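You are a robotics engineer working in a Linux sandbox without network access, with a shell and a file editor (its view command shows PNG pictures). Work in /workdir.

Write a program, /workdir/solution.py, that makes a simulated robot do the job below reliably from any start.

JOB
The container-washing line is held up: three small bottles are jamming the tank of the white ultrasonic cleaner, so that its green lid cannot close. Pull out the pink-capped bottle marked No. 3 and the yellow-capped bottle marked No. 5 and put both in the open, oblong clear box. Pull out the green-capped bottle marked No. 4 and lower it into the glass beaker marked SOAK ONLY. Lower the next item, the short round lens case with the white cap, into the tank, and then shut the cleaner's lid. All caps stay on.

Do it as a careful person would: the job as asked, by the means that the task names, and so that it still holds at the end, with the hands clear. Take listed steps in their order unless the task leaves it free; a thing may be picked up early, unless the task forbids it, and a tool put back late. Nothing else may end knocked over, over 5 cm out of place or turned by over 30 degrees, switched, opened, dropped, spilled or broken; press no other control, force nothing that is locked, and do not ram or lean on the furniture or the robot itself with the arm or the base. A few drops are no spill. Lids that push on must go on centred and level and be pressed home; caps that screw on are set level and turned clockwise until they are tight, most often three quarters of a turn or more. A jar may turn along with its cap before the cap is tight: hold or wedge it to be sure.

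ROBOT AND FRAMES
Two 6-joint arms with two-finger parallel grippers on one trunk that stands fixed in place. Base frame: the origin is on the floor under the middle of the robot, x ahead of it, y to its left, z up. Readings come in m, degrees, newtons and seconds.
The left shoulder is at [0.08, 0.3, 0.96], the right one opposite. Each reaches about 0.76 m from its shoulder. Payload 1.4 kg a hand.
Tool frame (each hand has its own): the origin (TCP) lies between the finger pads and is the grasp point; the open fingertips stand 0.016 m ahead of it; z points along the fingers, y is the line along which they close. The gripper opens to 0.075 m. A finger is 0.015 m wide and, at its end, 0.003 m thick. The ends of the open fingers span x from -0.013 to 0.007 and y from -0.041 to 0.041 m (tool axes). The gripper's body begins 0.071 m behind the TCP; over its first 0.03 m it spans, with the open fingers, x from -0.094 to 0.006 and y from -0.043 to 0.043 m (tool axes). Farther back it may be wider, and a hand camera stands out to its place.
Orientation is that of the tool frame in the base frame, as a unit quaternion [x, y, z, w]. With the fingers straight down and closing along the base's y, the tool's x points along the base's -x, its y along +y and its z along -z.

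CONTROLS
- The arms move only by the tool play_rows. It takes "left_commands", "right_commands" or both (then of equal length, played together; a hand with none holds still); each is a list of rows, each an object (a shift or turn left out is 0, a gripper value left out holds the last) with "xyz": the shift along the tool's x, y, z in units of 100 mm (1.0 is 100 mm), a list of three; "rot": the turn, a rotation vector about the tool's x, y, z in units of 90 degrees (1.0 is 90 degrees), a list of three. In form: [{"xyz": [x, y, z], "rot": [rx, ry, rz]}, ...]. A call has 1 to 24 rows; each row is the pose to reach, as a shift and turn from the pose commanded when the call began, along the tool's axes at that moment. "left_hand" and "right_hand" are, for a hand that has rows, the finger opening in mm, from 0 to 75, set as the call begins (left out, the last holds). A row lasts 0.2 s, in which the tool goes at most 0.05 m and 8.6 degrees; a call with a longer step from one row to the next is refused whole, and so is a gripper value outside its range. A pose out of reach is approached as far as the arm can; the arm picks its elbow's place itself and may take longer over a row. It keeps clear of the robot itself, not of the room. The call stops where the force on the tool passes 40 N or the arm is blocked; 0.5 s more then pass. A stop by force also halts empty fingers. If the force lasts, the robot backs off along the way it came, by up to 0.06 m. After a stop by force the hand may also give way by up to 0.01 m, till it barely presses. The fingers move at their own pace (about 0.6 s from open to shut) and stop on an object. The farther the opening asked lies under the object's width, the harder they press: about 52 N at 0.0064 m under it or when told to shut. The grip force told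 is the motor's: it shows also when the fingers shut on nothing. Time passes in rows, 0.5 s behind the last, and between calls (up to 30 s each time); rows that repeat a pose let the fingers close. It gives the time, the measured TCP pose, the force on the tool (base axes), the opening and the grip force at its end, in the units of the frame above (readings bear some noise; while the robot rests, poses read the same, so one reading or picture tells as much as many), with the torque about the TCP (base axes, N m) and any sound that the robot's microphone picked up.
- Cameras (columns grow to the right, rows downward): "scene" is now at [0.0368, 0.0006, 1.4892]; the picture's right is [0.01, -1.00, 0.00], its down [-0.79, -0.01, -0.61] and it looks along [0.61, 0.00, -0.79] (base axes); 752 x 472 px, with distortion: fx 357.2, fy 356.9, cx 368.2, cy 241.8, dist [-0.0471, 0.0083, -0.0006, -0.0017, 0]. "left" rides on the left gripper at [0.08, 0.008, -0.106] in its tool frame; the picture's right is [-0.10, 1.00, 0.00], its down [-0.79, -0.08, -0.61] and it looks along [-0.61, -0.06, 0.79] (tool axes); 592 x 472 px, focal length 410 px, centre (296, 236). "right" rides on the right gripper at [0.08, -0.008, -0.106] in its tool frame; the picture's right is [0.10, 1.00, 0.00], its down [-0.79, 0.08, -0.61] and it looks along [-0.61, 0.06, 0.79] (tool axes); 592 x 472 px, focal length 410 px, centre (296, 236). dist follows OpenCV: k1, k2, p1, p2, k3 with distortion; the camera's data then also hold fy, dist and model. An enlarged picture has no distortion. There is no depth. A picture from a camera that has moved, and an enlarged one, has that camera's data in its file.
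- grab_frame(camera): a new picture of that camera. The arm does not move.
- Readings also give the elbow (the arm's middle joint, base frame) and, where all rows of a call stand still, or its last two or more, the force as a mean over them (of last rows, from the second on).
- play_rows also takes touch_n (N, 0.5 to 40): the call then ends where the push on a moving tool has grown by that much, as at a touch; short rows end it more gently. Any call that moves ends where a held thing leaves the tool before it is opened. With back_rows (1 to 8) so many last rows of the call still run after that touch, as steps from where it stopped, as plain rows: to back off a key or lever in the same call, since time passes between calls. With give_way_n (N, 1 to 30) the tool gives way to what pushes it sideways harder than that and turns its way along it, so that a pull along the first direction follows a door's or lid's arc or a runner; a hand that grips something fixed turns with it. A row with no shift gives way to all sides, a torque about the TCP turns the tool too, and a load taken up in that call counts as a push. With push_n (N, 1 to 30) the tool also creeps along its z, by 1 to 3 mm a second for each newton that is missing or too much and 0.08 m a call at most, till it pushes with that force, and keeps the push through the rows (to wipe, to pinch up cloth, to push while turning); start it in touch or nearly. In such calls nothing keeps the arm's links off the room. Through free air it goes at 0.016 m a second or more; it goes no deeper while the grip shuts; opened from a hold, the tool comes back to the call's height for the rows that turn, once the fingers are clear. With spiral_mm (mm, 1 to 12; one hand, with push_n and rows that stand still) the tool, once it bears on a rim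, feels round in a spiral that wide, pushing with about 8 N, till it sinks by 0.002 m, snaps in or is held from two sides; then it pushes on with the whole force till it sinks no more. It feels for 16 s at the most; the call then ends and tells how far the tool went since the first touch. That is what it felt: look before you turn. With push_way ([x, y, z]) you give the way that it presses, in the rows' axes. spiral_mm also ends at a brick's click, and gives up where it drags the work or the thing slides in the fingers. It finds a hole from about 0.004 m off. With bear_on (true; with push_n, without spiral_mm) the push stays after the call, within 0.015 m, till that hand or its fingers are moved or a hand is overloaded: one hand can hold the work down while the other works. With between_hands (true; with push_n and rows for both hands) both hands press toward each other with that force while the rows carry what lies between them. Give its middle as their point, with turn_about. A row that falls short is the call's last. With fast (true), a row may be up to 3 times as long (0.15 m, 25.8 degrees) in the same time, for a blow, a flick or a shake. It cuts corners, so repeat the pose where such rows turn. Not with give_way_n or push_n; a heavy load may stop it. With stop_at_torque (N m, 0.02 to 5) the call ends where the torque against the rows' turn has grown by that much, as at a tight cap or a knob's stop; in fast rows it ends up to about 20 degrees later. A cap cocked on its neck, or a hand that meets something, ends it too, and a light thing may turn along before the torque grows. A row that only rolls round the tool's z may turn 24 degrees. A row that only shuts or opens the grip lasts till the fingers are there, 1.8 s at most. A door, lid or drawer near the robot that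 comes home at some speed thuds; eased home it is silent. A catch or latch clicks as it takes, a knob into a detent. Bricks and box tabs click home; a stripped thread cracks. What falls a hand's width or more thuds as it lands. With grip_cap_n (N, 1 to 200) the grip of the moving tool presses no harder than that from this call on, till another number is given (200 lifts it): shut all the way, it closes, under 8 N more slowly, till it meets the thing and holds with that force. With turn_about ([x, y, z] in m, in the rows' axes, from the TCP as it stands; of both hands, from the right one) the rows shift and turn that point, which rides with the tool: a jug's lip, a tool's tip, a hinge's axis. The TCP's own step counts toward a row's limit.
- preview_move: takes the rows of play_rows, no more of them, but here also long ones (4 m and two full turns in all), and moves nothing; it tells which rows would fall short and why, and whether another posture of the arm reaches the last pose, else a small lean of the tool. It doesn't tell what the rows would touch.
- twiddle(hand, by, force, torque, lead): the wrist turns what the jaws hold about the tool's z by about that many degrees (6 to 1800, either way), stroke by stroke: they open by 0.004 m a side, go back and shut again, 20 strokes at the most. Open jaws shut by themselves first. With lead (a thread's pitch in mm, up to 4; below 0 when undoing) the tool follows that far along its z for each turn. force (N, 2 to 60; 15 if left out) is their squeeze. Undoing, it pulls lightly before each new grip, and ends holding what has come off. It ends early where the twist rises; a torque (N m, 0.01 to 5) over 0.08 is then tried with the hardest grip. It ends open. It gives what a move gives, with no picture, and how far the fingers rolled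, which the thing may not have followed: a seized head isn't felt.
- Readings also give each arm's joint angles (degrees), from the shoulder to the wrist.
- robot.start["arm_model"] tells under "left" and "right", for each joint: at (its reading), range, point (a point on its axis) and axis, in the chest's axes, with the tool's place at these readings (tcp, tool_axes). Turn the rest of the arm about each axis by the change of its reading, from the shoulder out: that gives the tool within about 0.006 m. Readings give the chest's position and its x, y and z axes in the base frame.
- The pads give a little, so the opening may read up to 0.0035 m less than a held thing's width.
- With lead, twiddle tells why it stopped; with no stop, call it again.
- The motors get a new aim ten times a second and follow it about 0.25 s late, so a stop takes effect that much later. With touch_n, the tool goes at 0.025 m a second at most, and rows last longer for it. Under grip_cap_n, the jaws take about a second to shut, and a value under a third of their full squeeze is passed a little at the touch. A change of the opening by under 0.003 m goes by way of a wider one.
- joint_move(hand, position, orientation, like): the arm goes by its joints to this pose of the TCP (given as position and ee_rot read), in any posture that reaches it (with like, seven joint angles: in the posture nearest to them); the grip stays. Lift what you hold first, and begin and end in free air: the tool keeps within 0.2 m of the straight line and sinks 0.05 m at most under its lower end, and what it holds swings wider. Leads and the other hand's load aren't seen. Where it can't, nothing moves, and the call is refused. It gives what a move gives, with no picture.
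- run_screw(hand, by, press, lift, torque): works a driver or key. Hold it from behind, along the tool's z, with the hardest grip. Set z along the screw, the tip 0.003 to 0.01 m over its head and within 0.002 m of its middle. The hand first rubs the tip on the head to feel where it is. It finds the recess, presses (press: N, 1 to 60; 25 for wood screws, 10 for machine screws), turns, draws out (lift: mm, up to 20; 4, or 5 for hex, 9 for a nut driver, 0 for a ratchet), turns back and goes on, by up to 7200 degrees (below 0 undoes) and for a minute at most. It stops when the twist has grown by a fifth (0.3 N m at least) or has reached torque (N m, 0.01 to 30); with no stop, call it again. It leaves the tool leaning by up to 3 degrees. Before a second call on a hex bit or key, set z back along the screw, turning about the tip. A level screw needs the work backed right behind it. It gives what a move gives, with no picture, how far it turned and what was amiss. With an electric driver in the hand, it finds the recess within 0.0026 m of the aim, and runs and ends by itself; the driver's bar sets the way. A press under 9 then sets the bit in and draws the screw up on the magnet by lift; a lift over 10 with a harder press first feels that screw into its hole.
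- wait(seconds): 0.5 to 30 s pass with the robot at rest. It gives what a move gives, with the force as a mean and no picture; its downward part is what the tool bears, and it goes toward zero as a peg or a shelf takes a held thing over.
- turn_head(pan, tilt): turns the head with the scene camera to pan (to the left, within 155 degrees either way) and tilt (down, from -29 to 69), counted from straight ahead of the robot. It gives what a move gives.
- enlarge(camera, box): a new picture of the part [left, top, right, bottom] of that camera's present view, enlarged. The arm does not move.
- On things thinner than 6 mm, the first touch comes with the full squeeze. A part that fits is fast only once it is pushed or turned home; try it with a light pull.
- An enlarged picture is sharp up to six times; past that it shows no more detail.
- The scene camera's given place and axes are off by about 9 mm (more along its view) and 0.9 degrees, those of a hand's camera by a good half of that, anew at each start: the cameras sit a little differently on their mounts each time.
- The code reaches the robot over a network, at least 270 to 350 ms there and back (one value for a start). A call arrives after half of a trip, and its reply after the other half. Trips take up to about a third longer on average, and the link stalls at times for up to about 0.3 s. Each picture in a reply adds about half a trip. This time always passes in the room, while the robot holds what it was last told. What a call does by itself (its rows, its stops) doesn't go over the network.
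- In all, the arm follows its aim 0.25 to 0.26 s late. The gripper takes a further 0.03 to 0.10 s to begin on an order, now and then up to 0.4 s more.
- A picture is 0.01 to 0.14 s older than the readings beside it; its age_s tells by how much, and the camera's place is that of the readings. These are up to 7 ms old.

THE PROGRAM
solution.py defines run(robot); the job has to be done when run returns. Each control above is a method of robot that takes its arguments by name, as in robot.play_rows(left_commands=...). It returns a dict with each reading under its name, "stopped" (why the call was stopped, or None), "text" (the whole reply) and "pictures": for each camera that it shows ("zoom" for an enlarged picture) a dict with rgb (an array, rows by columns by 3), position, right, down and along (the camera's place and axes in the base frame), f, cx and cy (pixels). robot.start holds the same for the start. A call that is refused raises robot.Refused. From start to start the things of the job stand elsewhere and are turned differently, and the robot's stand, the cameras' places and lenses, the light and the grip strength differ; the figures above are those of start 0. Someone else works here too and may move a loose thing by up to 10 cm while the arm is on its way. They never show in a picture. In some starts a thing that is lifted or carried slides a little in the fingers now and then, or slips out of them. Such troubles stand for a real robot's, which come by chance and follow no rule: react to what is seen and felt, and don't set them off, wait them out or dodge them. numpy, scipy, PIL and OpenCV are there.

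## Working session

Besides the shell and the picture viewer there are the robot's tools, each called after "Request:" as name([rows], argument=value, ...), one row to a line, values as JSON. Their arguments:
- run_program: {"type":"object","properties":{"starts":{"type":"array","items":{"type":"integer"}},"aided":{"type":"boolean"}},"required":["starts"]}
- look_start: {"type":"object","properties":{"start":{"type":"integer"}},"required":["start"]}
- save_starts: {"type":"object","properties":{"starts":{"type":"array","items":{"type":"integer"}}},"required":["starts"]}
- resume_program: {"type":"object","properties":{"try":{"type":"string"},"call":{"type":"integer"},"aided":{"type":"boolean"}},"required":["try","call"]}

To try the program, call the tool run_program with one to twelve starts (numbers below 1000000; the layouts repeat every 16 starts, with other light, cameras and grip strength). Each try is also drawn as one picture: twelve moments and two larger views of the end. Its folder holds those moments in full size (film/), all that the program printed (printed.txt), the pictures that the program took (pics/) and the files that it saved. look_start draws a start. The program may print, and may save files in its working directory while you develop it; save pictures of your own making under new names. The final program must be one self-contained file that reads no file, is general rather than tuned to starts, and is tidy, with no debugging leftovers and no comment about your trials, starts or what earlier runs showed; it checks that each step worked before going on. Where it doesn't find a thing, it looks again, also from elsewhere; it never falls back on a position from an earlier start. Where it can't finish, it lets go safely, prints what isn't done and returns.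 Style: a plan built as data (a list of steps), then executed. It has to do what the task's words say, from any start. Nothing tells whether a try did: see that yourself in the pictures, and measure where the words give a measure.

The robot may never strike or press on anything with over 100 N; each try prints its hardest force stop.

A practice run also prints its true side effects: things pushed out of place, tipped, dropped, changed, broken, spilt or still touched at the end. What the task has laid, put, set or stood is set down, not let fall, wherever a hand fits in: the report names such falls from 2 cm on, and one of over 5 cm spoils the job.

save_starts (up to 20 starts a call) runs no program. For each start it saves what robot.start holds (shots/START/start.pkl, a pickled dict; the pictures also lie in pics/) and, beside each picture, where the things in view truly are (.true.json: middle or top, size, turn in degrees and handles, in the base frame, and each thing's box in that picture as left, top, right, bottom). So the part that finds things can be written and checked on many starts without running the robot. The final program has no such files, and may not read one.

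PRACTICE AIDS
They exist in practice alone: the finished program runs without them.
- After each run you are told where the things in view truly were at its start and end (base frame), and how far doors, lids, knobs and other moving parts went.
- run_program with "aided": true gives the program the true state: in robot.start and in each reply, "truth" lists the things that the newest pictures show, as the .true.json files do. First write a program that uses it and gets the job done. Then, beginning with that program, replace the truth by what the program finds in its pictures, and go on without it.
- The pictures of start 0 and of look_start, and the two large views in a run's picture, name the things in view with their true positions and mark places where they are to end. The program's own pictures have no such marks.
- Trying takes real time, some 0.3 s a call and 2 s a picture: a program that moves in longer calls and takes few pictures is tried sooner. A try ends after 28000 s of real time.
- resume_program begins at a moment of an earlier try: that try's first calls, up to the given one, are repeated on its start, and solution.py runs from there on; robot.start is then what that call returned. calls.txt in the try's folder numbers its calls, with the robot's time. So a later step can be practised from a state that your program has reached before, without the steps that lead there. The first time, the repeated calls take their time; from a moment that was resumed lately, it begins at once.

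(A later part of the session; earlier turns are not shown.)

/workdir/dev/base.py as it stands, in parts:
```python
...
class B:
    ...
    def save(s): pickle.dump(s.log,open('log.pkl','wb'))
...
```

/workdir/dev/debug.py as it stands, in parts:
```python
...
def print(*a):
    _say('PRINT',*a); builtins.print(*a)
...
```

Request:
run_program(starts=[702013,726011,738012,752014,764015,776002,788005,802008,814003,826009])

```text
start 702013: the program ran to its end; ended at 352 s after 183 calls; force stops 0; side effects: none; picture: runs/043_start702013/film.png
truly, at the start (base frame, m): travel bottle middle [0.65, -0.012, 0.902], turned -90.0 degrees; travel box middle [0.634, 0.164, 0.83], turned -97.0 degrees; travel bottle middle [0.65, -0.06, 0.902], turned -90.0 degrees; travel bottle middle [0.65, -0.108, 0.902], turned -90.0 degrees; soaking beaker middle [0.464, -0.223, 0.847], turned 39.0 degrees; lens case middle [0.49, -0.14, 0.818], turned -90.0 degrees; ultrasonic cleaner middle [0.652, -0.06, 0.859], turned -90.0 degrees; ultrasonic cleaner lid middle [0.717, -0.06, 0.99], turned to 88.0 degrees (shut 0.0, open 105.0); dial middle [0.52, -0.43, 0.848], turned to 0.0 degrees (shut 0.0, open 355.0); lens case cap middle [0.49, -0.14, 0.833], turned -90.0 degrees; kitchen timer middle [0.52, -0.43, 0.817], turned -90.0 degrees; sponge middle [0.52, 0.44, 0.816]; ultrasonic cleaner start key middle [0.582, -0.104, 0.853], slid to -0.0 (shut 0.0, open 0.002); travel bottle cap middle [0.65, -0.108, 0.935], turned -90.0 degrees; ultrasonic cleaner time key middle [0.582, -0.016, 0.853], slid to -0.0 (shut 0.0, open 0.002); spray bottle trigger middle [0.713, 0.32, 1.025], turned to -0.0 degrees (shut 0.0, open 20.0)
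truly, at the end (base frame, m): travel bottle middle [0.628, 0.132, 0.844], turned -43.0 degrees; travel box middle [0.634, 0.164, 0.83], turned -97.0 degrees; travel bottle middle [0.634, 0.193, 0.844], turned -42.0 degrees; soaking beaker middle [0.464, -0.223, 0.847], turned 39.0 degrees; ultrasonic cleaner middle [0.652, -0.06, 0.859], turned -90.0 degrees; ultrasonic cleaner lid middle [0.65, -0.06, 0.924], turned to -0.0 degrees (shut 0.0, open 105.0); dial middle [0.52, -0.43, 0.848], turned to 0.0 degrees (shut 0.0, open 355.0); travel bottle cap middle [0.468, -0.223, 0.877], turned -113.0 degrees; kitchen timer middle [0.52, -0.43, 0.817], turned -90.0 degrees; sponge middle [0.52, 0.44, 0.816]; travel bottle cap middle [0.634, 0.193, 0.877], turned -42.0 degrees
truly, parts that move: ultrasonic cleaner lid turns from 0 (shut) to 105 (open) degrees: 88 at the start, -0 to 88 on the way, -0 at the end; dial turns from 0 (shut) to 355 (open) degrees: 0 at the start, 0 to 0 on the way, 0 at the end; ultrasonic cleaner start key slides from 0 (shut) to 2 (open) mm: -0 at the start, -0 to -0 on the way, -0 at the end; ultrasonic cleaner time key slides from 0 (shut) to 2 (open) mm: -0 at the start, -0 to -0 on the way, -0 at the end; spray bottle trigger turns from 0 (shut) to 20 (open) degrees: -0 at the start, -0 to -0 on the way, -0 at the end; top sideboard drawer slides from 0 (shut) to 308 (open) mm: 0 at the start, 0 to 0 on the way, 0 at the end
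The job is done.

start 726011: the program ran to its end; ended at 349 s after 182 calls; force stops 0; side effects: none; picture: runs/043_start726011/film.png
truly, at the start (base frame, m): travel bottle middle [0.65, 0.038, 0.902], turned -90.0 degrees; travel box middle [0.689, 0.256, 0.83], turned 169.0 degrees; travel bottle middle [0.65, -0.01, 0.902], turned -90.0 degrees; travel bottle middle [0.65, -0.058, 0.902], turned -90.0 degrees; soaking beaker middle [0.482, -0.194, 0.847], turned -145.0 degrees; ultrasonic cleaner middle [0.652, -0.01, 0.859], turned -90.0 degrees; ultrasonic cleaner lid middle [0.717, -0.01, 0.99], turned to 88.0 degrees (shut 0.0, open 105.0); dial middle [0.52, -0.38, 0.848], turned to 0.0 degrees (shut 0.0, open 355.0); kitchen timer middle [0.52, -0.38, 0.817], turned -90.0 degrees; lens case cap middle [0.49, -0.09, 0.833], turned -90.0 degrees; sponge middle [0.52, 0.49, 0.816]; ultrasonic cleaner start key middle [0.582, -0.054, 0.853], slid to -0.0 (shut 0.0, open 0.002); ultrasonic cleaner time key middle [0.582, 0.034, 0.853], slid to -0.0 (shut 0.0, open 0.002); spray bottle trigger middle [0.713, 0.37, 1.025], turned to -0.0 degrees (shut 0.0, open 20.0); travel bottle cap middle [0.65, -0.058, 0.935], turned -90.0 degrees; kitchen roll middle [0.75, -0.38, 0.915], turned -90.0 degrees
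truly, at the end (base frame, m): travel bottle middle [0.698, 0.252, 0.844], turned -49.0 degrees; travel box middle [0.689, 0.256, 0.83], turned 169.0 degrees; travel bottle middle [0.65, 0.257, 0.844], turned -34.0 degrees; soaking beaker middle [0.482, -0.194, 0.847], turned -145.0 degrees; ultrasonic cleaner middle [0.651, -0.01, 0.859], turned -89.0 degrees; ultrasonic cleaner lid middle [0.649, -0.01, 0.924], turned to -0.0 degrees (shut 0.0, open 105.0); dial middle [0.52, -0.38, 0.848], turned to 0.0 degrees (shut 0.0, open 355.0); sponge middle [0.52, 0.49, 0.816]; kitchen timer middle [0.52, -0.38, 0.817], turned -90.0 degrees; travel bottle cap middle [0.479, -0.193, 0.877], turned -105.0 degrees; travel bottle cap middle [0.65, 0.257, 0.877], turned -34.0 degrees; spray bottle trigger middle [0.713, 0.37, 1.025], turned to -0.0 degrees (shut 0.0, open 20.0)
truly, parts that move: ultrasonic cleaner lid turns from 0 (shut) to 105 (open) degrees: 88 at the start, -0 to 88 on the way, -0 at the end; dial turns from 0 (shut) to 355 (open) degrees: 0 at the start, 0 to 0 on the way, 0 at the end; ultrasonic cleaner start key slides from 0 (shut) to 2 (open) mm: -0 at the start, -0 to -0 on the way, -0 at the end; ultrasonic cleaner time key slides from 0 (shut) to 2 (open) mm: -0 at the start, -0 to -0 on the way, -0 at the end; spray bottle trigger turns from 0 (shut) to 20 (open) degrees: -0 at the start, -0 to -0 on the way, -0 at the end; top sideboard drawer slides from 0 (shut) to 308 (open) mm: 0 at the start, 0 to 0 on the way, 0 at the end
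The job is done.

start 738012: the program ran to its end; ended at 347 s after 183 calls; force stops 0; side effects: none; picture: runs/043_start738012/film.png
truly, at the start (base frame, m): travel bottle middle [0.65, 0.038, 0.902], turned -90.0 degrees; travel box middle [0.604, 0.274, 0.83], turned 73.0 degrees; travel bottle middle [0.65, -0.01, 0.902], turned -90.0 degrees; travel bottle middle [0.65, -0.058, 0.902], turned -90.0 degrees; soaking beaker middle [0.516, -0.265, 0.847], turned -61.0 degrees; lens case middle [0.49, -0.09, 0.818], turned -90.0 degrees; ultrasonic cleaner middle [0.652, -0.01, 0.859], turned -90.0 degrees; ultrasonic cleaner lid middle [0.717, -0.01, 0.99], turned to 88.0 degrees (shut 0.0, open 105.0); dial middle [0.52, -0.38, 0.848], turned to 0.0 degrees (shut 0.0, open 355.0); kitchen timer middle [0.52, -0.38, 0.817], turned -90.0 degrees; lens case cap middle [0.49, -0.09, 0.833], turned -90.0 degrees; sponge middle [0.52, 0.49, 0.816]; ultrasonic cleaner start key middle [0.582, -0.054, 0.853], slid to -0.0 (shut 0.0, open 0.002); ultrasonic cleaner time key middle [0.582, 0.034, 0.853], slid to -0.0 (shut 0.0, open 0.002); spray bottle trigger middle [0.713, 0.37, 1.025], turned to -0.0 degrees (shut 0.0, open 20.0); travel bottle cap middle [0.65, -0.058, 0.935], turned -90.0 degrees
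truly, at the end (base frame, m): travel bottle middle [0.611, 0.295, 0.844], turned -28.0 degrees; travel box middle [0.604, 0.274, 0.83], turned 73.0 degrees; travel bottle middle [0.591, 0.234, 0.844], turned -42.0 degrees; soaking beaker middle [0.516, -0.265, 0.847], turned -61.0 degrees; ultrasonic cleaner middle [0.652, -0.01, 0.859], turned -90.0 degrees; ultrasonic cleaner lid middle [0.651, -0.01, 0.924], turned to -0.0 degrees (shut 0.0, open 105.0); dial middle [0.52, -0.38, 0.848], turned to 0.0 degrees (shut 0.0, open 355.0); kitchen timer middle [0.52, -0.38, 0.817], turned -90.0 degrees; travel bottle cap middle [0.511, -0.268, 0.877], turned -123.0 degrees; sponge middle [0.52, 0.49, 0.816]; travel bottle cap middle [0.611, 0.295, 0.877], turned -28.0 degrees; travel bottle cap middle [0.591, 0.234, 0.877], turned -42.0 degrees; spray bottle trigger middle [0.713, 0.37, 1.025], turned to -0.0 degrees (shut 0.0, open 20.0)
truly, parts that move: ultrasonic cleaner lid turns from 0 (shut) to 105 (open) degrees: 88 at the start, -0 to 88 on the way, -0 at the end; dial turns from 0 (shut) to 355 (open) degrees: 0 at the start, 0 to 0 on the way, 0 at the end; ultrasonic cleaner start key slides from 0 (shut) to 2 (open) mm: -0 at the start, -0 to -0 on the way, -0 at the end; ultrasonic cleaner time key slides from 0 (shut) to 2 (open) mm: -0 at the start, -0 to -0 on the way, -0 at the end; spray bottle trigger turns from 0 (shut) to 20 (open) degrees: -0 at the start, -0 to -0 on the way, -0 at the end; top sideboard drawer slides from 0 (shut) to 308 (open) mm: 0 at the start, 0 to 0 on the way, 0 at the end
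The job is done.

start 752014: the program ran to its end; ended at 359 s after 184 calls; force stops 0; side effects: none; picture: runs/043_start752014/film.png
truly, at the start (base frame, m): travel bottle middle [0.65, 0.038, 0.902], turned -90.0 degrees; travel box middle [0.525, 0.196, 0.83], turned -150.0 degrees; travel bottle middle [0.65, -0.01, 0.902], turned -90.0 degrees; travel bottle middle [0.65, -0.058, 0.902], turned -90.0 degrees; soaking beaker middle [0.62, -0.34, 0.847], turned 104.0 degrees; ultrasonic cleaner middle [0.652, -0.01, 0.859], turned -90.0 degrees; ultrasonic cleaner lid middle [0.717, -0.01, 0.99], turned to 88.0 degrees (shut 0.0, open 105.0); dial middle [0.52, -0.38, 0.848], turned to 0.0 degrees (shut 0.0, open 355.0); kitchen timer middle [0.52, -0.38, 0.817], turned -90.0 degrees; sponge middle [0.52, 0.49, 0.816]; lens case cap middle [0.49, -0.09, 0.833], turned -90.0 degrees; ultrasonic cleaner start key middle [0.582, -0.054, 0.853], slid to -0.0 (shut 0.0, open 0.002); ultrasonic cleaner time key middle [0.582, 0.034, 0.853], slid to -0.0 (shut 0.0, open 0.002); spray bottle trigger middle [0.713, 0.37, 1.025], turned to -0.0 degrees (shut 0.0, open 20.0); travel bottle cap middle [0.65, -0.058, 0.935], turned -90.0 degrees; kitchen roll middle [0.75, -0.38, 0.915], turned -90.0 degrees
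truly, at the end (base frame, m): travel bottle middle [0.547, 0.208, 0.844], turned -49.0 degrees; travel box middle [0.525, 0.196, 0.83], turned -150.0 degrees; travel bottle middle [0.497, 0.181, 0.844], turned -34.0 degrees; soaking beaker middle [0.62, -0.34, 0.847], turned 103.0 degrees; ultrasonic cleaner middle [0.652, -0.01, 0.859], turned -90.0 degrees; ultrasonic cleaner lid middle [0.65, -0.01, 0.924], turned to -0.0 degrees (shut 0.0, open 105.0); dial middle [0.52, -0.38, 0.848], turned to 0.0 degrees (shut 0.0, open 355.0); kitchen timer middle [0.52, -0.38, 0.817], turned -90.0 degrees; sponge middle [0.52, 0.49, 0.816]; travel bottle cap middle [0.497, 0.181, 0.877], turned -34.0 degrees; travel bottle cap middle [0.547, 0.208, 0.877], turned -49.0 degrees; travel bottle cap middle [0.615, -0.338, 0.877], turned -123.0 degrees; spray bottle trigger middle [0.713, 0.37, 1.025], turned to -0.0 degrees (shut 0.0, open 20.0)
truly, parts that move: ultrasonic cleaner lid turns from 0 (shut) to 105 (open) degrees: 88 at the start, -0 to 88 on the way, -0 at the end; dial turns from 0 (shut) to 355 (open) degrees: 0 at the start, 0 to 0 on the way, 0 at the end; ultrasonic cleaner start key slides from 0 (shut) to 2 (open) mm: -0 at the start, -0 to -0 on the way, -0 at the end; ultrasonic cleaner time key slides from 0 (shut) to 2 (open) mm: -0 at the start, -0 to -0 on the way, -0 at the end; spray bottle trigger turns from 0 (shut) to 20 (open) degrees: -0 at the start, -0 to -0 on the way, -0 at the end; top sideboard drawer slides from 0 (shut) to 308 (open) mm: 0 at the start, 0 to 0 on the way, 0 at the end
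The job is done.

start 764015: the program ran to its end; ended at 360 s after 182 calls; force stops 0; side effects: none; picture: runs/043_start764015/film.png
truly, at the start (base frame, m): travel bottle middle [0.65, 0.088, 0.902], turned -90.0 degrees; travel box middle [0.487, 0.395, 0.83], turned -173.0 degrees; travel bottle middle [0.65, 0.04, 0.902], turned -90.0 degrees; travel bottle middle [0.65, -0.008, 0.902], turned -90.0 degrees; soaking beaker middle [0.496, -0.182, 0.847], turned -104.0 degrees; ultrasonic cleaner middle [0.652, 0.04, 0.859], turned -90.0 degrees; ultrasonic cleaner lid middle [0.717, 0.04, 0.99], turned to 88.0 degrees (shut 0.0, open 105.0); dial middle [0.52, -0.33, 0.848], turned to 0.0 degrees (shut 0.0, open 355.0); kitchen timer middle [0.52, -0.33, 0.817], turned -90.0 degrees; sponge middle [0.52, 0.54, 0.816]; lens case cap middle [0.49, -0.04, 0.833], turned -90.0 degrees; ultrasonic cleaner time key middle [0.582, 0.084, 0.853], slid to -0.0 (shut 0.0, open 0.002); travel bottle cap middle [0.65, 0.088, 0.935], turned -90.0 degrees; ultrasonic cleaner start key middle [0.582, -0.004, 0.853], slid to -0.0 (shut 0.0, open 0.002); kitchen roll middle [0.75, -0.33, 0.915], turned -90.0 degrees; top sideboard drawer middle [0.561, 0.11, 0.631], slid to 0.0 (shut 0.0, open 0.308)
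truly, at the end (base frame, m): travel bottle middle [0.524, 0.394, 0.844], turned -12.0 degrees; travel box middle [0.487, 0.395, 0.83], turned -173.0 degrees; travel bottle middle [0.477, 0.389, 0.844], turned -11.0 degrees; travel bottle middle [0.493, -0.183, 0.844], turned -114.0 degrees; soaking beaker middle [0.496, -0.182, 0.847], turned -104.0 degrees; ultrasonic cleaner middle [0.651, 0.04, 0.859], turned -90.0 degrees; ultrasonic cleaner lid middle [0.65, 0.04, 0.924], turned to -0.0 degrees (shut 0.0, open 105.0); travel bottle cap middle [0.477, 0.389, 0.877], turned -11.0 degrees; travel bottle cap middle [0.524, 0.394, 0.877], turned -12.0 degrees; dial middle [0.52, -0.33, 0.848], turned to 0.0 degrees (shut 0.0, open 355.0); kitchen timer middle [0.52, -0.33, 0.817], turned -90.0 degrees; sponge middle [0.52, 0.54, 0.816]; travel bottle cap middle [0.493, -0.183, 0.877], turned -114.0 degrees
truly, parts that move: ultrasonic cleaner lid turns from 0 (shut) to 105 (open) degrees: 88 at the start, -0 to 88.1 on the way, -0 at the end; dial turns from 0 (shut) to 355 (open) degrees: 0 at the start, 0 to 0 on the way, 0 at the end; ultrasonic cleaner time key slides from 0 (shut) to 2 (open) mm: -0 at the start, -0 to -0 on the way, -0 at the end; ultrasonic cleaner start key slides from 0 (shut) to 2 (open) mm: -0 at the start, -0 to -0 on the way, -0 at the end; top sideboard drawer slides from 0 (shut) to 308 (open) mm: 0 at the start, 0 to 0 on the way, 0 at the end; spray bottle trigger turns from 0 (shut) to 20 (open) degrees: -0 at the start, -0 to -0 on the way, -0 at the end
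The job is done.

start 776002: the program ran to its end; ended at 341 s after 178 calls; force stops 0; side effects: none; picture: runs/043_start776002/film.png
truly, at the start (base frame, m): travel bottle middle [0.65, -0.012, 0.902], turned -90.0 degrees; travel box middle [0.506, 0.2, 0.83], turned -109.0 degrees; travel bottle middle [0.65, -0.06, 0.902], turned -90.0 degrees; travel bottle middle [0.65, -0.108, 0.902], turned -90.0 degrees; soaking beaker middle [0.521, -0.248, 0.847], turned 44.0 degrees; lens case middle [0.49, -0.14, 0.818], turned -90.0 degrees; ultrasonic cleaner middle [0.652, -0.06, 0.859], turned -90.0 degrees; ultrasonic cleaner lid middle [0.717, -0.06, 0.99], turned to 88.0 degrees (shut 0.0, open 105.0); dial middle [0.52, -0.43, 0.848], turned to 0.0 degrees (shut 0.0, open 355.0); kitchen timer middle [0.52, -0.43, 0.817], turned -90.0 degrees; lens case cap middle [0.49, -0.14, 0.833], turned -90.0 degrees; sponge middle [0.52, 0.44, 0.816]; ultrasonic cleaner start key middle [0.582, -0.104, 0.853], slid to -0.0 (shut 0.0, open 0.002); travel bottle cap middle [0.65, -0.108, 0.935], turned -90.0 degrees; ultrasonic cleaner time key middle [0.582, -0.016, 0.853], slid to -0.0 (shut 0.0, open 0.002); spray bottle trigger middle [0.713, 0.32, 1.025], turned to -0.0 degrees (shut 0.0, open 20.0)
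truly, at the end (base frame, m): travel bottle middle [0.514, 0.231, 0.844], turned -35.0 degrees; travel box middle [0.506, 0.2, 0.83], turned -109.0 degrees; travel bottle middle [0.491, 0.168, 0.844], turned -50.0 degrees; travel bottle middle [0.521, -0.248, 0.844], turned -99.0 degrees; soaking beaker middle [0.521, -0.248, 0.847], turned 44.0 degrees; ultrasonic cleaner middle [0.652, -0.06, 0.859], turned -90.0 degrees; ultrasonic cleaner lid middle [0.65, -0.06, 0.924], turned to -0.0 degrees (shut 0.0, open 105.0); dial middle [0.52, -0.43, 0.848], turned to 0.0 degrees (shut 0.0, open 355.0); sponge middle [0.52, 0.44, 0.816]; kitchen timer middle [0.52, -0.43, 0.817], turned -90.0 degrees; travel bottle cap middle [0.514, 0.231, 0.877], turned -35.0 degrees; travel bottle cap middle [0.521, -0.248, 0.877], turned -99.0 degrees; travel bottle cap middle [0.491, 0.168, 0.877], turned -50.0 degrees; spray bottle trigger middle [0.713, 0.32, 1.025], turned to -0.0 degrees (shut 0.0, open 20.0)
truly, parts that move: ultrasonic cleaner lid turns from 0 (shut) to 105 (open) degrees: 88 at the start, -0 to 88 on the way, -0 at the end; dial turns from 0 (shut) to 355 (open) degrees: 0 at the start, 0 to 0 on the way, 0 at the end; ultrasonic cleaner start key slides from 0 (shut) to 2 (open) mm: -0 at the start, -0 to -0 on the way, -0 at the end; ultrasonic cleaner time key slides from 0 (shut) to 2 (open) mm: -0 at the start, -0 to -0 on the way, -0 at the end; spray bottle trigger turns from 0 (shut) to 20 (open) degrees: -0 at the start, -0 to -0 on the way, -0 at the end; top sideboard drawer slides from 0 (shut) to 308 (open) mm: 0 at the start, 0 to 0 on the way, 0 at the end
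The job is done.

start 788005: the program ran to its end; ended at 336 s after 180 calls; force stops 0; side effects: none; picture: runs/043_start788005/film.png
truly, at the start (base frame, m): travel bottle middle [0.65, -0.012, 0.902], turned -90.0 degrees; travel box middle [0.559, 0.214, 0.83], turned -16.0 degrees; travel bottle middle [0.65, -0.06, 0.902], turned -90.0 degrees; travel bottle middle [0.65, -0.108, 0.902], turned -90.0 degrees; soaking beaker middle [0.495, -0.259, 0.847], turned 80.0 degrees; lens case middle [0.49, -0.14, 0.818], turned -90.0 degrees; ultrasonic cleaner middle [0.652, -0.06, 0.859], turned -90.0 degrees; ultrasonic cleaner lid middle [0.717, -0.06, 0.99], turned to 88.0 degrees (shut 0.0, open 105.0); dial middle [0.52, -0.43, 0.848], turned to 0.0 degrees (shut 0.0, open 355.0); lens case cap middle [0.49, -0.14, 0.833], turned -90.0 degrees; kitchen timer middle [0.52, -0.43, 0.817], turned -90.0 degrees; sponge middle [0.52, 0.44, 0.816]; ultrasonic cleaner start key middle [0.582, -0.104, 0.853], slid to -0.0 (shut 0.0, open 0.002); travel bottle cap middle [0.65, -0.108, 0.935], turned -90.0 degrees; ultrasonic cleaner time key middle [0.582, -0.016, 0.853], slid to -0.0 (shut 0.0, open 0.002); spray bottle trigger middle [0.713, 0.32, 1.025], turned to -0.0 degrees (shut 0.0, open 20.0)
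truly, at the end (base frame, m): travel bottle middle [0.588, 0.202, 0.844], turned -43.0 degrees; travel box middle [0.559, 0.214, 0.83], turned -16.0 degrees; travel bottle middle [0.543, 0.211, 0.844], turned -41.0 degrees; travel bottle middle [0.493, -0.257, 0.844], turned -98.0 degrees; soaking beaker middle [0.495, -0.259, 0.847], turned 80.0 degrees; ultrasonic cleaner middle [0.652, -0.06, 0.859], turned -90.0 degrees; ultrasonic cleaner lid middle [0.65, -0.06, 0.924], turned to -0.0 degrees (shut 0.0, open 105.0); dial middle [0.52, -0.43, 0.848], turned to 0.0 degrees (shut 0.0, open 355.0); travel bottle cap middle [0.493, -0.257, 0.877], turned -98.0 degrees; kitchen timer middle [0.52, -0.43, 0.817], turned -90.0 degrees; sponge middle [0.52, 0.44, 0.816]; travel bottle cap middle [0.543, 0.211, 0.877], turned -41.0 degrees; travel bottle cap middle [0.588, 0.202, 0.877], turned -43.0 degrees; spray bottle trigger middle [0.713, 0.32, 1.025], turned to -0.0 degrees (shut 0.0, open 20.0)
truly, parts that move: ultrasonic cleaner lid turns from 0 (shut) to 105 (open) degrees: 88 at the start, -0 to 88 on the way, -0 at the end; dial turns from 0 (shut) to 355 (open) degrees: 0 at the start, 0 to 0 on the way, 0 at the end; ultrasonic cleaner start key slides from 0 (shut) to 2 (open) mm: -0 at the start, -0 to -0 on the way, -0 at the end; ultrasonic cleaner time key slides from 0 (shut) to 2 (open) mm: -0 at the start, -0 to -0 on the way, -0 at the end; spray bottle trigger turns from 0 (shut) to 20 (open) degrees: -0 at the start, -0 to -0 on the way, -0 at the end; top sideboard drawer slides from 0 (shut) to 308 (open) mm: 0 at the start, 0 to 0 on the way, 0 at the end
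The job is done.

start 802008: the program ran to its end; ended at 356 s after 190 calls; force stops 0; side effects: none; picture: runs/043_start802008/film.png
truly, at the start (base frame, m): travel bottle middle [0.65, -0.012, 0.902], turned -90.0 degrees; travel box middle [0.548, 0.231, 0.83], turned -94.0 degrees; travel bottle middle [0.65, -0.06, 0.902], turned -90.0 degrees; travel bottle middle [0.65, -0.108, 0.902], turned -90.0 degrees; soaking beaker middle [0.629, -0.258, 0.847], turned 101.0 degrees; lens case middle [0.49, -0.14, 0.818], turned -90.0 degrees; ultrasonic cleaner middle [0.652, -0.06, 0.859], turned -90.0 degrees; ultrasonic cleaner lid middle [0.717, -0.06, 0.99], turned to 88.0 degrees (shut 0.0, open 105.0); dial middle [0.52, -0.43, 0.848], turned to 0.0 degrees (shut 0.0, open 355.0); kitchen timer middle [0.52, -0.43, 0.817], turned -90.0 degrees; lens case cap middle [0.49, -0.14, 0.833], turned -90.0 degrees; sponge middle [0.52, 0.44, 0.816]; ultrasonic cleaner start key middle [0.582, -0.104, 0.853], slid to -0.0 (shut 0.0, open 0.002); travel bottle cap middle [0.65, -0.108, 0.935], turned -90.0 degrees; ultrasonic cleaner time key middle [0.582, -0.016, 0.853], slid to -0.0 (shut 0.0, open 0.002); spray bottle trigger middle [0.713, 0.32, 1.025], turned to -0.0 degrees (shut 0.0, open 20.0)
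truly, at the end (base frame, m): travel bottle middle [0.542, 0.2, 0.844], turned -33.0 degrees; travel box middle [0.548, 0.231, 0.83], turned -94.0 degrees; travel bottle middle [0.544, 0.259, 0.844], turned -42.0 degrees; soaking beaker middle [0.629, -0.258, 0.847], turned 101.0 degrees; ultrasonic cleaner middle [0.651, -0.06, 0.859], turned -89.0 degrees; ultrasonic cleaner lid middle [0.649, -0.06, 0.924], turned to -0.0 degrees (shut 0.0, open 105.0); dial middle [0.52, -0.43, 0.848], turned to 0.0 degrees (shut 0.0, open 355.0); sponge middle [0.52, 0.44, 0.816]; kitchen timer middle [0.52, -0.43, 0.817], turned -90.0 degrees; travel bottle cap middle [0.544, 0.259, 0.877], turned -42.0 degrees; kitchen scale tare button middle [0.379, 0.69, 0.769], slid to -0.0 (shut 0.0, open 0.002); travel bottle cap middle [0.542, 0.2, 0.877], turned -33.0 degrees; travel bottle cap middle [0.627, -0.256, 0.877], turned -99.0 degrees; kitchen scale middle [0.465, 0.745, 0.759], turned -90.0 degrees; spray bottle trigger middle [0.713, 0.32, 1.025], turned to -0.0 degrees (shut 0.0, open 20.0)
truly, parts that move: ultrasonic cleaner lid turns from 0 (shut) to 105 (open) degrees: 88 at the start, -0 to 88 on the way, -0 at the end; dial turns from 0 (shut) to 355 (open) degrees: 0 at the start, 0 to 0 on the way, 0 at the end; ultrasonic cleaner start key slides from 0 (shut) to 2 (open) mm: -0 at the start, -0 to -0 on the way, -0 at the end; ultrasonic cleaner time key slides from 0 (shut) to 2 (open) mm: -0 at the start, -0 to -0 on the way, -0 at the end; spray bottle trigger turns from 0 (shut) to 20 (open) degrees: -0 at the start, -0 to -0 on the way, -0 at the end; kitchen scale tare button slides from 0 (shut) to 2 (open) mm: -0 at the start, -0 to -0 on the way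, -0 at the end; top sideboard drawer slides from 0 (shut) to 308 (open) mm: 0 at the start, 0 to 0 on the way, 0 at the end
The job is done.

start 814003: the program ran to its end; ended at 340 s after 179 calls; force stops 0; side effects: none; picture: runs/043_start814003/film.png
truly, at the start (base frame, m): travel bottle middle [0.65, 0.088, 0.902], turned -90.0 degrees; travel box middle [0.556, 0.274, 0.83], turned 14.0 degrees; travel bottle middle [0.65, 0.04, 0.902], turned -90.0 degrees; travel bottle middle [0.65, -0.008, 0.902], turned -90.0 degrees; soaking beaker middle [0.495, -0.147, 0.847], turned 76.0 degrees; ultrasonic cleaner middle [0.652, 0.04, 0.859], turned -90.0 degrees; ultrasonic cleaner lid middle [0.717, 0.04, 0.99], turned to 88.0 degrees (shut 0.0, open 105.0); dial middle [0.52, -0.33, 0.848], turned to 0.0 degrees (shut 0.0, open 355.0); kitchen timer middle [0.52, -0.33, 0.817], turned -90.0 degrees; sponge middle [0.52, 0.54, 0.816]; lens case cap middle [0.49, -0.04, 0.833], turned -90.0 degrees; ultrasonic cleaner time key middle [0.582, 0.084, 0.853], slid to -0.0 (shut 0.0, open 0.002); travel bottle cap middle [0.65, 0.088, 0.935], turned -90.0 degrees; ultrasonic cleaner start key middle [0.582, -0.004, 0.853], slid to -0.0 (shut 0.0, open 0.002); kitchen roll middle [0.75, -0.33, 0.915], turned -90.0 degrees; top sideboard drawer middle [0.561, 0.11, 0.631], slid to 0.0 (shut 0.0, open 0.308)
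truly, at the end (base frame, m): travel bottle middle [0.587, 0.279, 0.844], turned -35.0 degrees; travel box middle [0.556, 0.274, 0.83], turned 14.0 degrees; travel bottle middle [0.539, 0.263, 0.844], turned -35.0 degrees; travel bottle middle [0.491, -0.147, 0.844], turned -113.0 degrees; soaking beaker middle [0.495, -0.147, 0.847], turned 76.0 degrees; ultrasonic cleaner middle [0.652, 0.04, 0.859], turned -90.0 degrees; ultrasonic cleaner lid middle [0.65, 0.04, 0.924], turned to -0.0 degrees (shut 0.0, open 105.0); dial middle [0.52, -0.33, 0.848], turned to 0.0 degrees (shut 0.0, open 355.0); kitchen timer middle [0.52, -0.33, 0.817], turned -90.0 degrees; travel bottle cap middle [0.539, 0.263, 0.877], turned -35.0 degrees; sponge middle [0.52, 0.54, 0.816]; travel bottle cap middle [0.587, 0.279, 0.877], turned -35.0 degrees; travel bottle cap middle [0.491, -0.147, 0.877], turned -113.0 degrees; spray bottle trigger middle [0.713, 0.42, 1.025], turned to -0.0 degrees (shut 0.0, open 20.0)
truly, parts that move: ultrasonic cleaner lid turns from 0 (shut) to 105 (open) degrees: 88 at the start, -0 to 88 on the way, -0 at the end; dial turns from 0 (shut) to 355 (open) degrees: 0 at the start, 0 to 0 on the way, 0 at the end; ultrasonic cleaner time key slides from 0 (shut) to 2 (open) mm: -0 at the start, -0 to -0 on the way, -0 at the end; ultrasonic cleaner start key slides from 0 (shut) to 2 (open) mm: -0 at the start, -0 to -0 on the way, -0 at the end; top sideboard drawer slides from 0 (shut) to 308 (open) mm: 0 at the start, 0 to 0 on the way, 0 at the end; spray bottle trigger turns from 0 (shut) to 20 (open) degrees: -0 at the start, -0 to -0 on the way, -0 at the end
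The job is done.

start 826009: the program ran to its end; ended at 366 s after 187 calls; force stops 0; side effects: none; picture: runs/043_start826009/film.png
truly, at the start (base frame, m): travel bottle middle [0.65, 0.038, 0.902], turned -90.0 degrees; travel box middle [0.573, 0.221, 0.83], turned 134.0 degrees; travel bottle middle [0.65, -0.01, 0.902], turned -90.0 degrees; travel bottle middle [0.65, -0.058, 0.902], turned -90.0 degrees; soaking beaker middle [0.597, -0.255, 0.847], turned -172.0 degrees; ultrasonic cleaner middle [0.652, -0.01, 0.859], turned -90.0 degrees; ultrasonic cleaner lid middle [0.717, -0.01, 0.99], turned to 88.0 degrees (shut 0.0, open 105.0); dial middle [0.52, -0.38, 0.848], turned to 0.0 degrees (shut 0.0, open 355.0); kitchen timer middle [0.52, -0.38, 0.817], turned -90.0 degrees; lens case cap middle [0.49, -0.09, 0.833], turned -90.0 degrees; sponge middle [0.52, 0.49, 0.816]; ultrasonic cleaner start key middle [0.582, -0.054, 0.853], slid to -0.0 (shut 0.0, open 0.002); ultrasonic cleaner time key middle [0.582, 0.034, 0.853], slid to -0.0 (shut 0.0, open 0.002); spray bottle trigger middle [0.713, 0.37, 1.025], turned to -0.0 degrees (shut 0.0, open 20.0); travel bottle cap middle [0.65, -0.058, 0.935], turned -90.0 degrees; kitchen roll middle [0.75, -0.38, 0.915], turned -90.0 degrees
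truly, at the end (base frame, m): travel bottle middle [0.595, 0.191, 0.844], turned -35.0 degrees; travel box middle [0.573, 0.221, 0.83], turned 134.0 degrees; travel bottle middle [0.563, 0.224, 0.844], turned -26.0 degrees; soaking beaker middle [0.597, -0.255, 0.847], turned -172.0 degrees; ultrasonic cleaner middle [0.651, -0.01, 0.859], turned -89.0 degrees; ultrasonic cleaner lid middle [0.649, -0.01, 0.924], turned to -0.0 degrees (shut 0.0, open 105.0); dial middle [0.52, -0.38, 0.848], turned to 0.0 degrees (shut 0.0, open 355.0); sponge middle [0.52, 0.49, 0.816]; kitchen timer middle [0.52, -0.38, 0.817], turned -90.0 degrees; travel bottle cap middle [0.563, 0.224, 0.877], turned -26.0 degrees; travel bottle cap middle [0.591, -0.254, 0.877], turned -123.0 degrees; travel bottle cap middle [0.595, 0.191, 0.877], turned -35.0 degrees; spray bottle trigger middle [0.713, 0.37, 1.025], turned to -0.0 degrees (shut 0.0, open 20.0)
truly, parts that move: ultrasonic cleaner lid turns from 0 (shut) to 105 (open) degrees: 88 at the start, -0 to 88 on the way, -0 at the end; dial turns from 0 (shut) to 355 (open) degrees: 0 at the start, 0 to 0 on the way, 0 at the end; ultrasonic cleaner start key slides from 0 (shut) to 2 (open) mm: -0 at the start, -0 to -0 on the way, -0 at the end; ultrasonic cleaner time key slides from 0 (shut) to 2 (open) mm: -0 at the start, -0 to -0 on the way, -0 at the end; spray bottle trigger turns from 0 (shut) to 20 (open) degrees: -0 at the start, -0 to -0 on the way, -0 at the end; top sideboard drawer slides from 0 (shut) to 308 (open) mm: 0 at the start, 0 to 0 on the way, 0 at the end
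The job is done.
```

```bash
cd /workdir; md5sum solution.py old/solution_v2f_final.py; wc -l solution.py; ls runs | tail -8; ls runs/040 runs/043; ls runs/043/* | head -40
```

```text
1592d37294560b3f50875b2f3a66e156  solution.py
1592d37294560b3f50875b2f3a66e156  old/solution_v2f_final.py
1547 solution.py
043_start738012
043_start752014
043_start764015
043_start776002
043_start788005
043_start802008
043_start814003
043_start826009ls: cannot access 'runs/040': No such file or directory
ls: cannot access 'runs/043': No such file or directory
ls: cannot access 'runs/043/*': No such file or directory
```

```bash
cd /workdir; ls -d runs/039* runs/040* runs/041* runs/042* runs/043*; d=$(ls -d runs/043* | head -1); ls $d; ls $d/pics | tail -12; ls $d/film; cat $d/printed.txt
```

```text
runs/039_start500000
runs/039_start512001
runs/039_start524002
runs/039_start536003
runs/039_start548004
runs/039_start562005
runs/039_start574006
runs/039_start586007
runs/039_start598008
runs/039_start612009
runs/039_start624010
runs/039_start636011
runs/040_start650012
runs/040_start662013
runs/040_start674014
runs/040_start686015
runs/041_start206013
runs/041_start662013
runs/042_start662013
runs/043_start702013
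runs/043_start726011
runs/043_start738012
runs/043_start752014
runs/043_start764015
runs/043_start776002
runs/043_start788005
runs/043_start802008
runs/043_start814003
runs/043_start826009
calls.txt
film
film.png
pics
printed.txt
solution.py
188_zoom.json
188_zoom.png
189_zoom.json
189_zoom.png
195_right.json
195_right.png
197_right.json
197_right.png
199_right.json
199_right.png
217_zoom.json
217_zoom.png
00_0s.png
01_21s.png
02_36s.png
03_63s.png
04_86s.png
05_107s.png
06_140s.png
07_161s.png
08_204s.png
09_250s.png
10_292s.png
11_352s.png
The job is done.
```

```bash
cd /workdir; mkdir -p dev/views; cat > dev/endmontage.py <<'EOF'
import glob, sys, os
from PIL import Image, ImageDraw
runs = sorted(glob.glob('runs/040_*')) + sorted(glob.glob('runs/043_*'))
W,H=380,280
def mont(rs,name):
    im=Image.new('RGB',(W*4,H*((len(rs)+1)//2)),'white')
    d=ImageDraw.Draw(im)
    for i,r in enumerate(rs):
        z=sorted(glob.glob(r+'/pics/*_zoom.png'))[-2:]
        for j,p in enumerate(z):
            t=Image.open(p).convert('RGB'); t.thumbnail((W,H))
            x=((i%2)*2+j)*W; y=(i//2)*H
            im.paste(t,(x,y)); d.text((x+3,y+3),r.split('start')[1]+' '+os.path.basename(p),fill='red')
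    im.save(name)
mont(runs[:8],'dev/views/endA.png'); mont(runs[8:],'dev/views/endB.png')
for r in runs: print(r, open(r+'/printed.txt').read().strip().replace('\n',' | '))
EOF
python3 dev/endmontage.py; for r in runs/040* runs/043* runs/039*; do md5sum $r/solution.py; done | cut -c1-32 | sort | uniq -c
```

```text
runs/040_start650012 The job is done.
runs/040_start662013 Trouble (lower the lens case into the tank): the right hand stays 8 mm from its goal | The job is done.
runs/040_start674014 The job is done.
runs/040_start686015 The job is done.
runs/043_start702013 The job is done.
runs/043_start726011 The job is done.
runs/043_start738012 The job is done.
runs/043_start752014 The job is done.
runs/043_start764015 The job is done.
runs/043_start776002 The job is done.
runs/043_start788005 The job is done.
runs/043_start802008 The job is done.
runs/043_start814003 The job is done.
runs/043_start826009 The job is done.
     26 1592d37294560b3f50875b2f3a66e156
```

View /workdir/dev/views/endA.png

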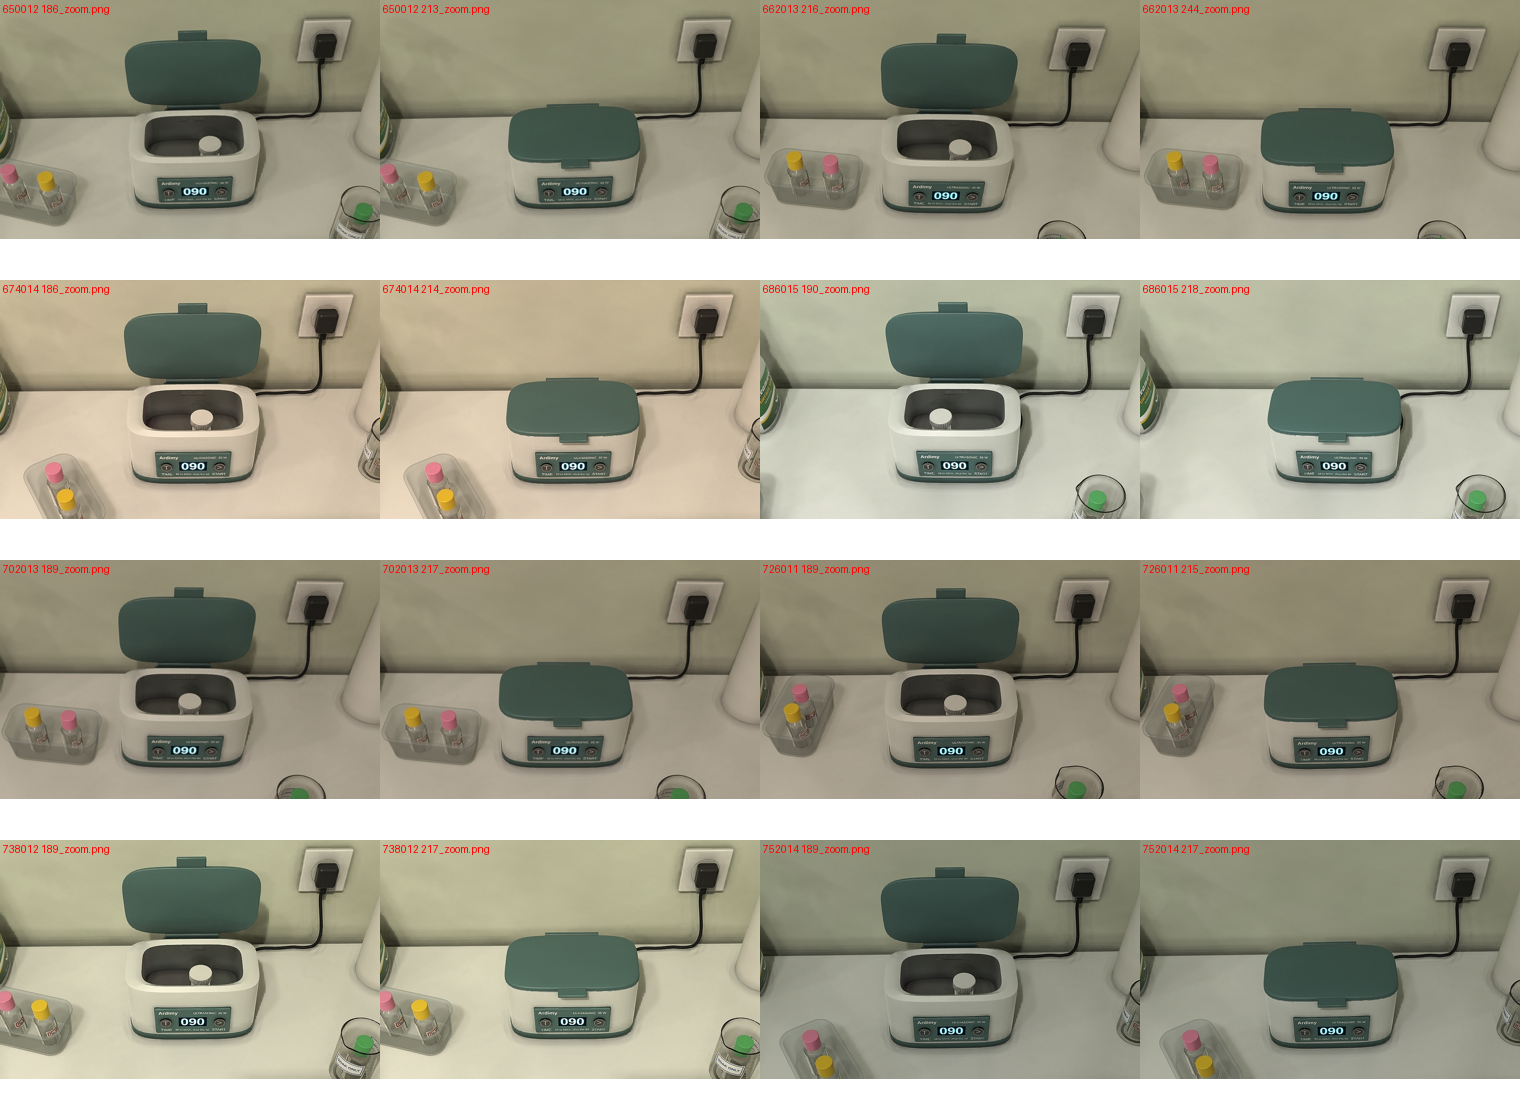

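View /workdir/dev/views/endB.png

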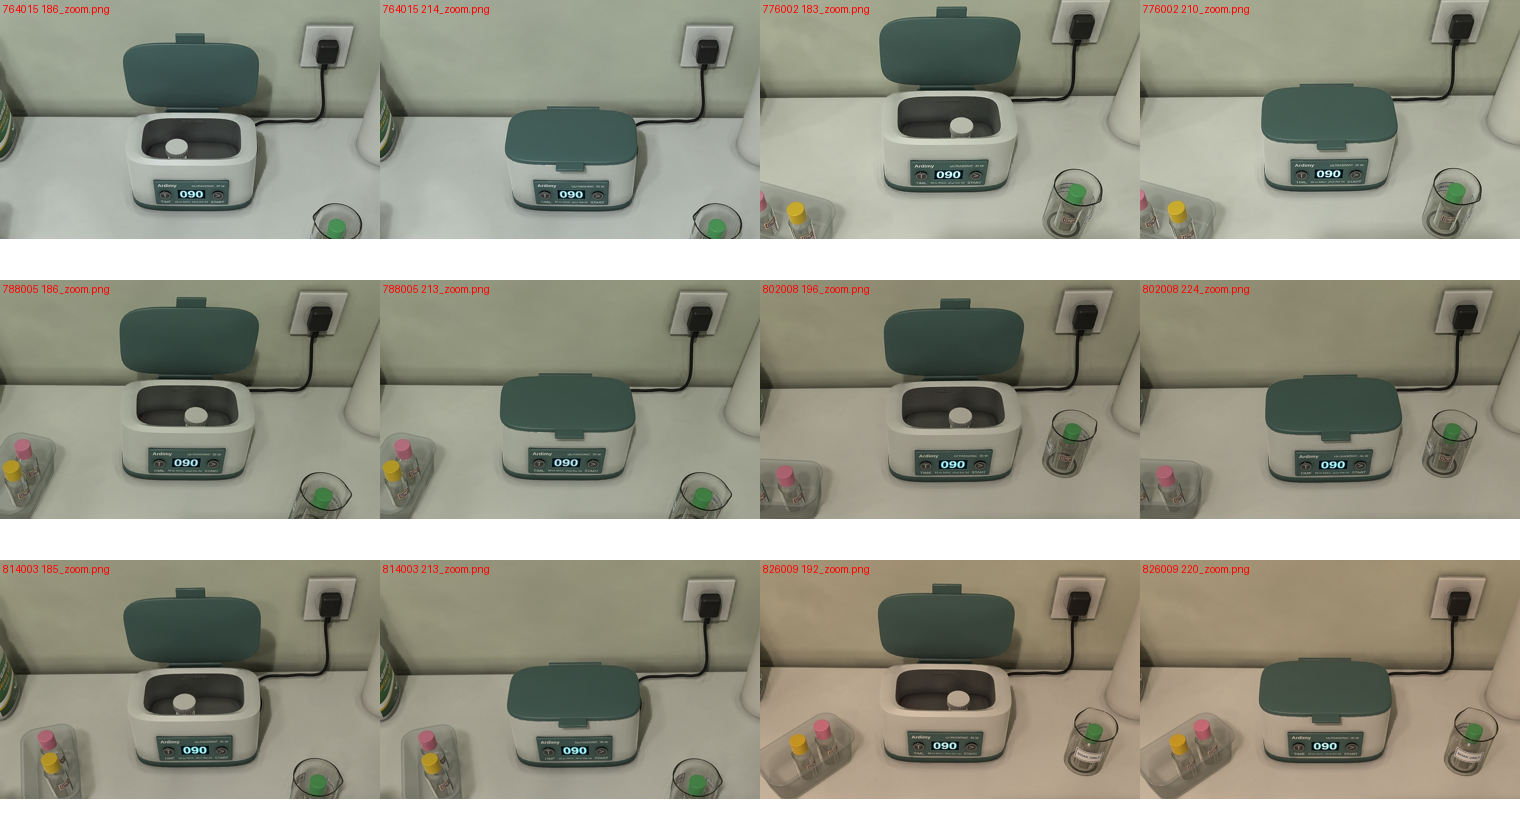

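```bash
cd /workdir; cat > dev/endmontage2.py <<'EOF'
import glob, os
from PIL import Image, ImageDraw
names=['662013','674014','752014','764015','802008','776002']
runs=[sorted(glob.glob('runs/04[03]_start'+n))[0] for n in names]
ims=[Image.open(sorted(glob.glob(r+'/film/*.png'))[-1]).convert('RGB') for r in runs]
print([i.size for i in ims], Image.open(runs[0]+'/film.png').size)
W,H=ims[0].size
im=Image.new('RGB',(W*2,H*3),'white'); d=ImageDraw.Draw(im)
for i,t in enumerate(ims):
    im.paste(t,((i%2)*W,(i//2)*H)); d.text(((i%2)*W+3,(i//2)*H+3),names[i],fill='red')
im.save('dev/views/endC.png')
EOF
python3 dev/endmontage2.py
```

```text
[(640, 400), (640, 400), (640, 400), (640, 400), (640, 400), (640, 400)] (1280, 1000)
```

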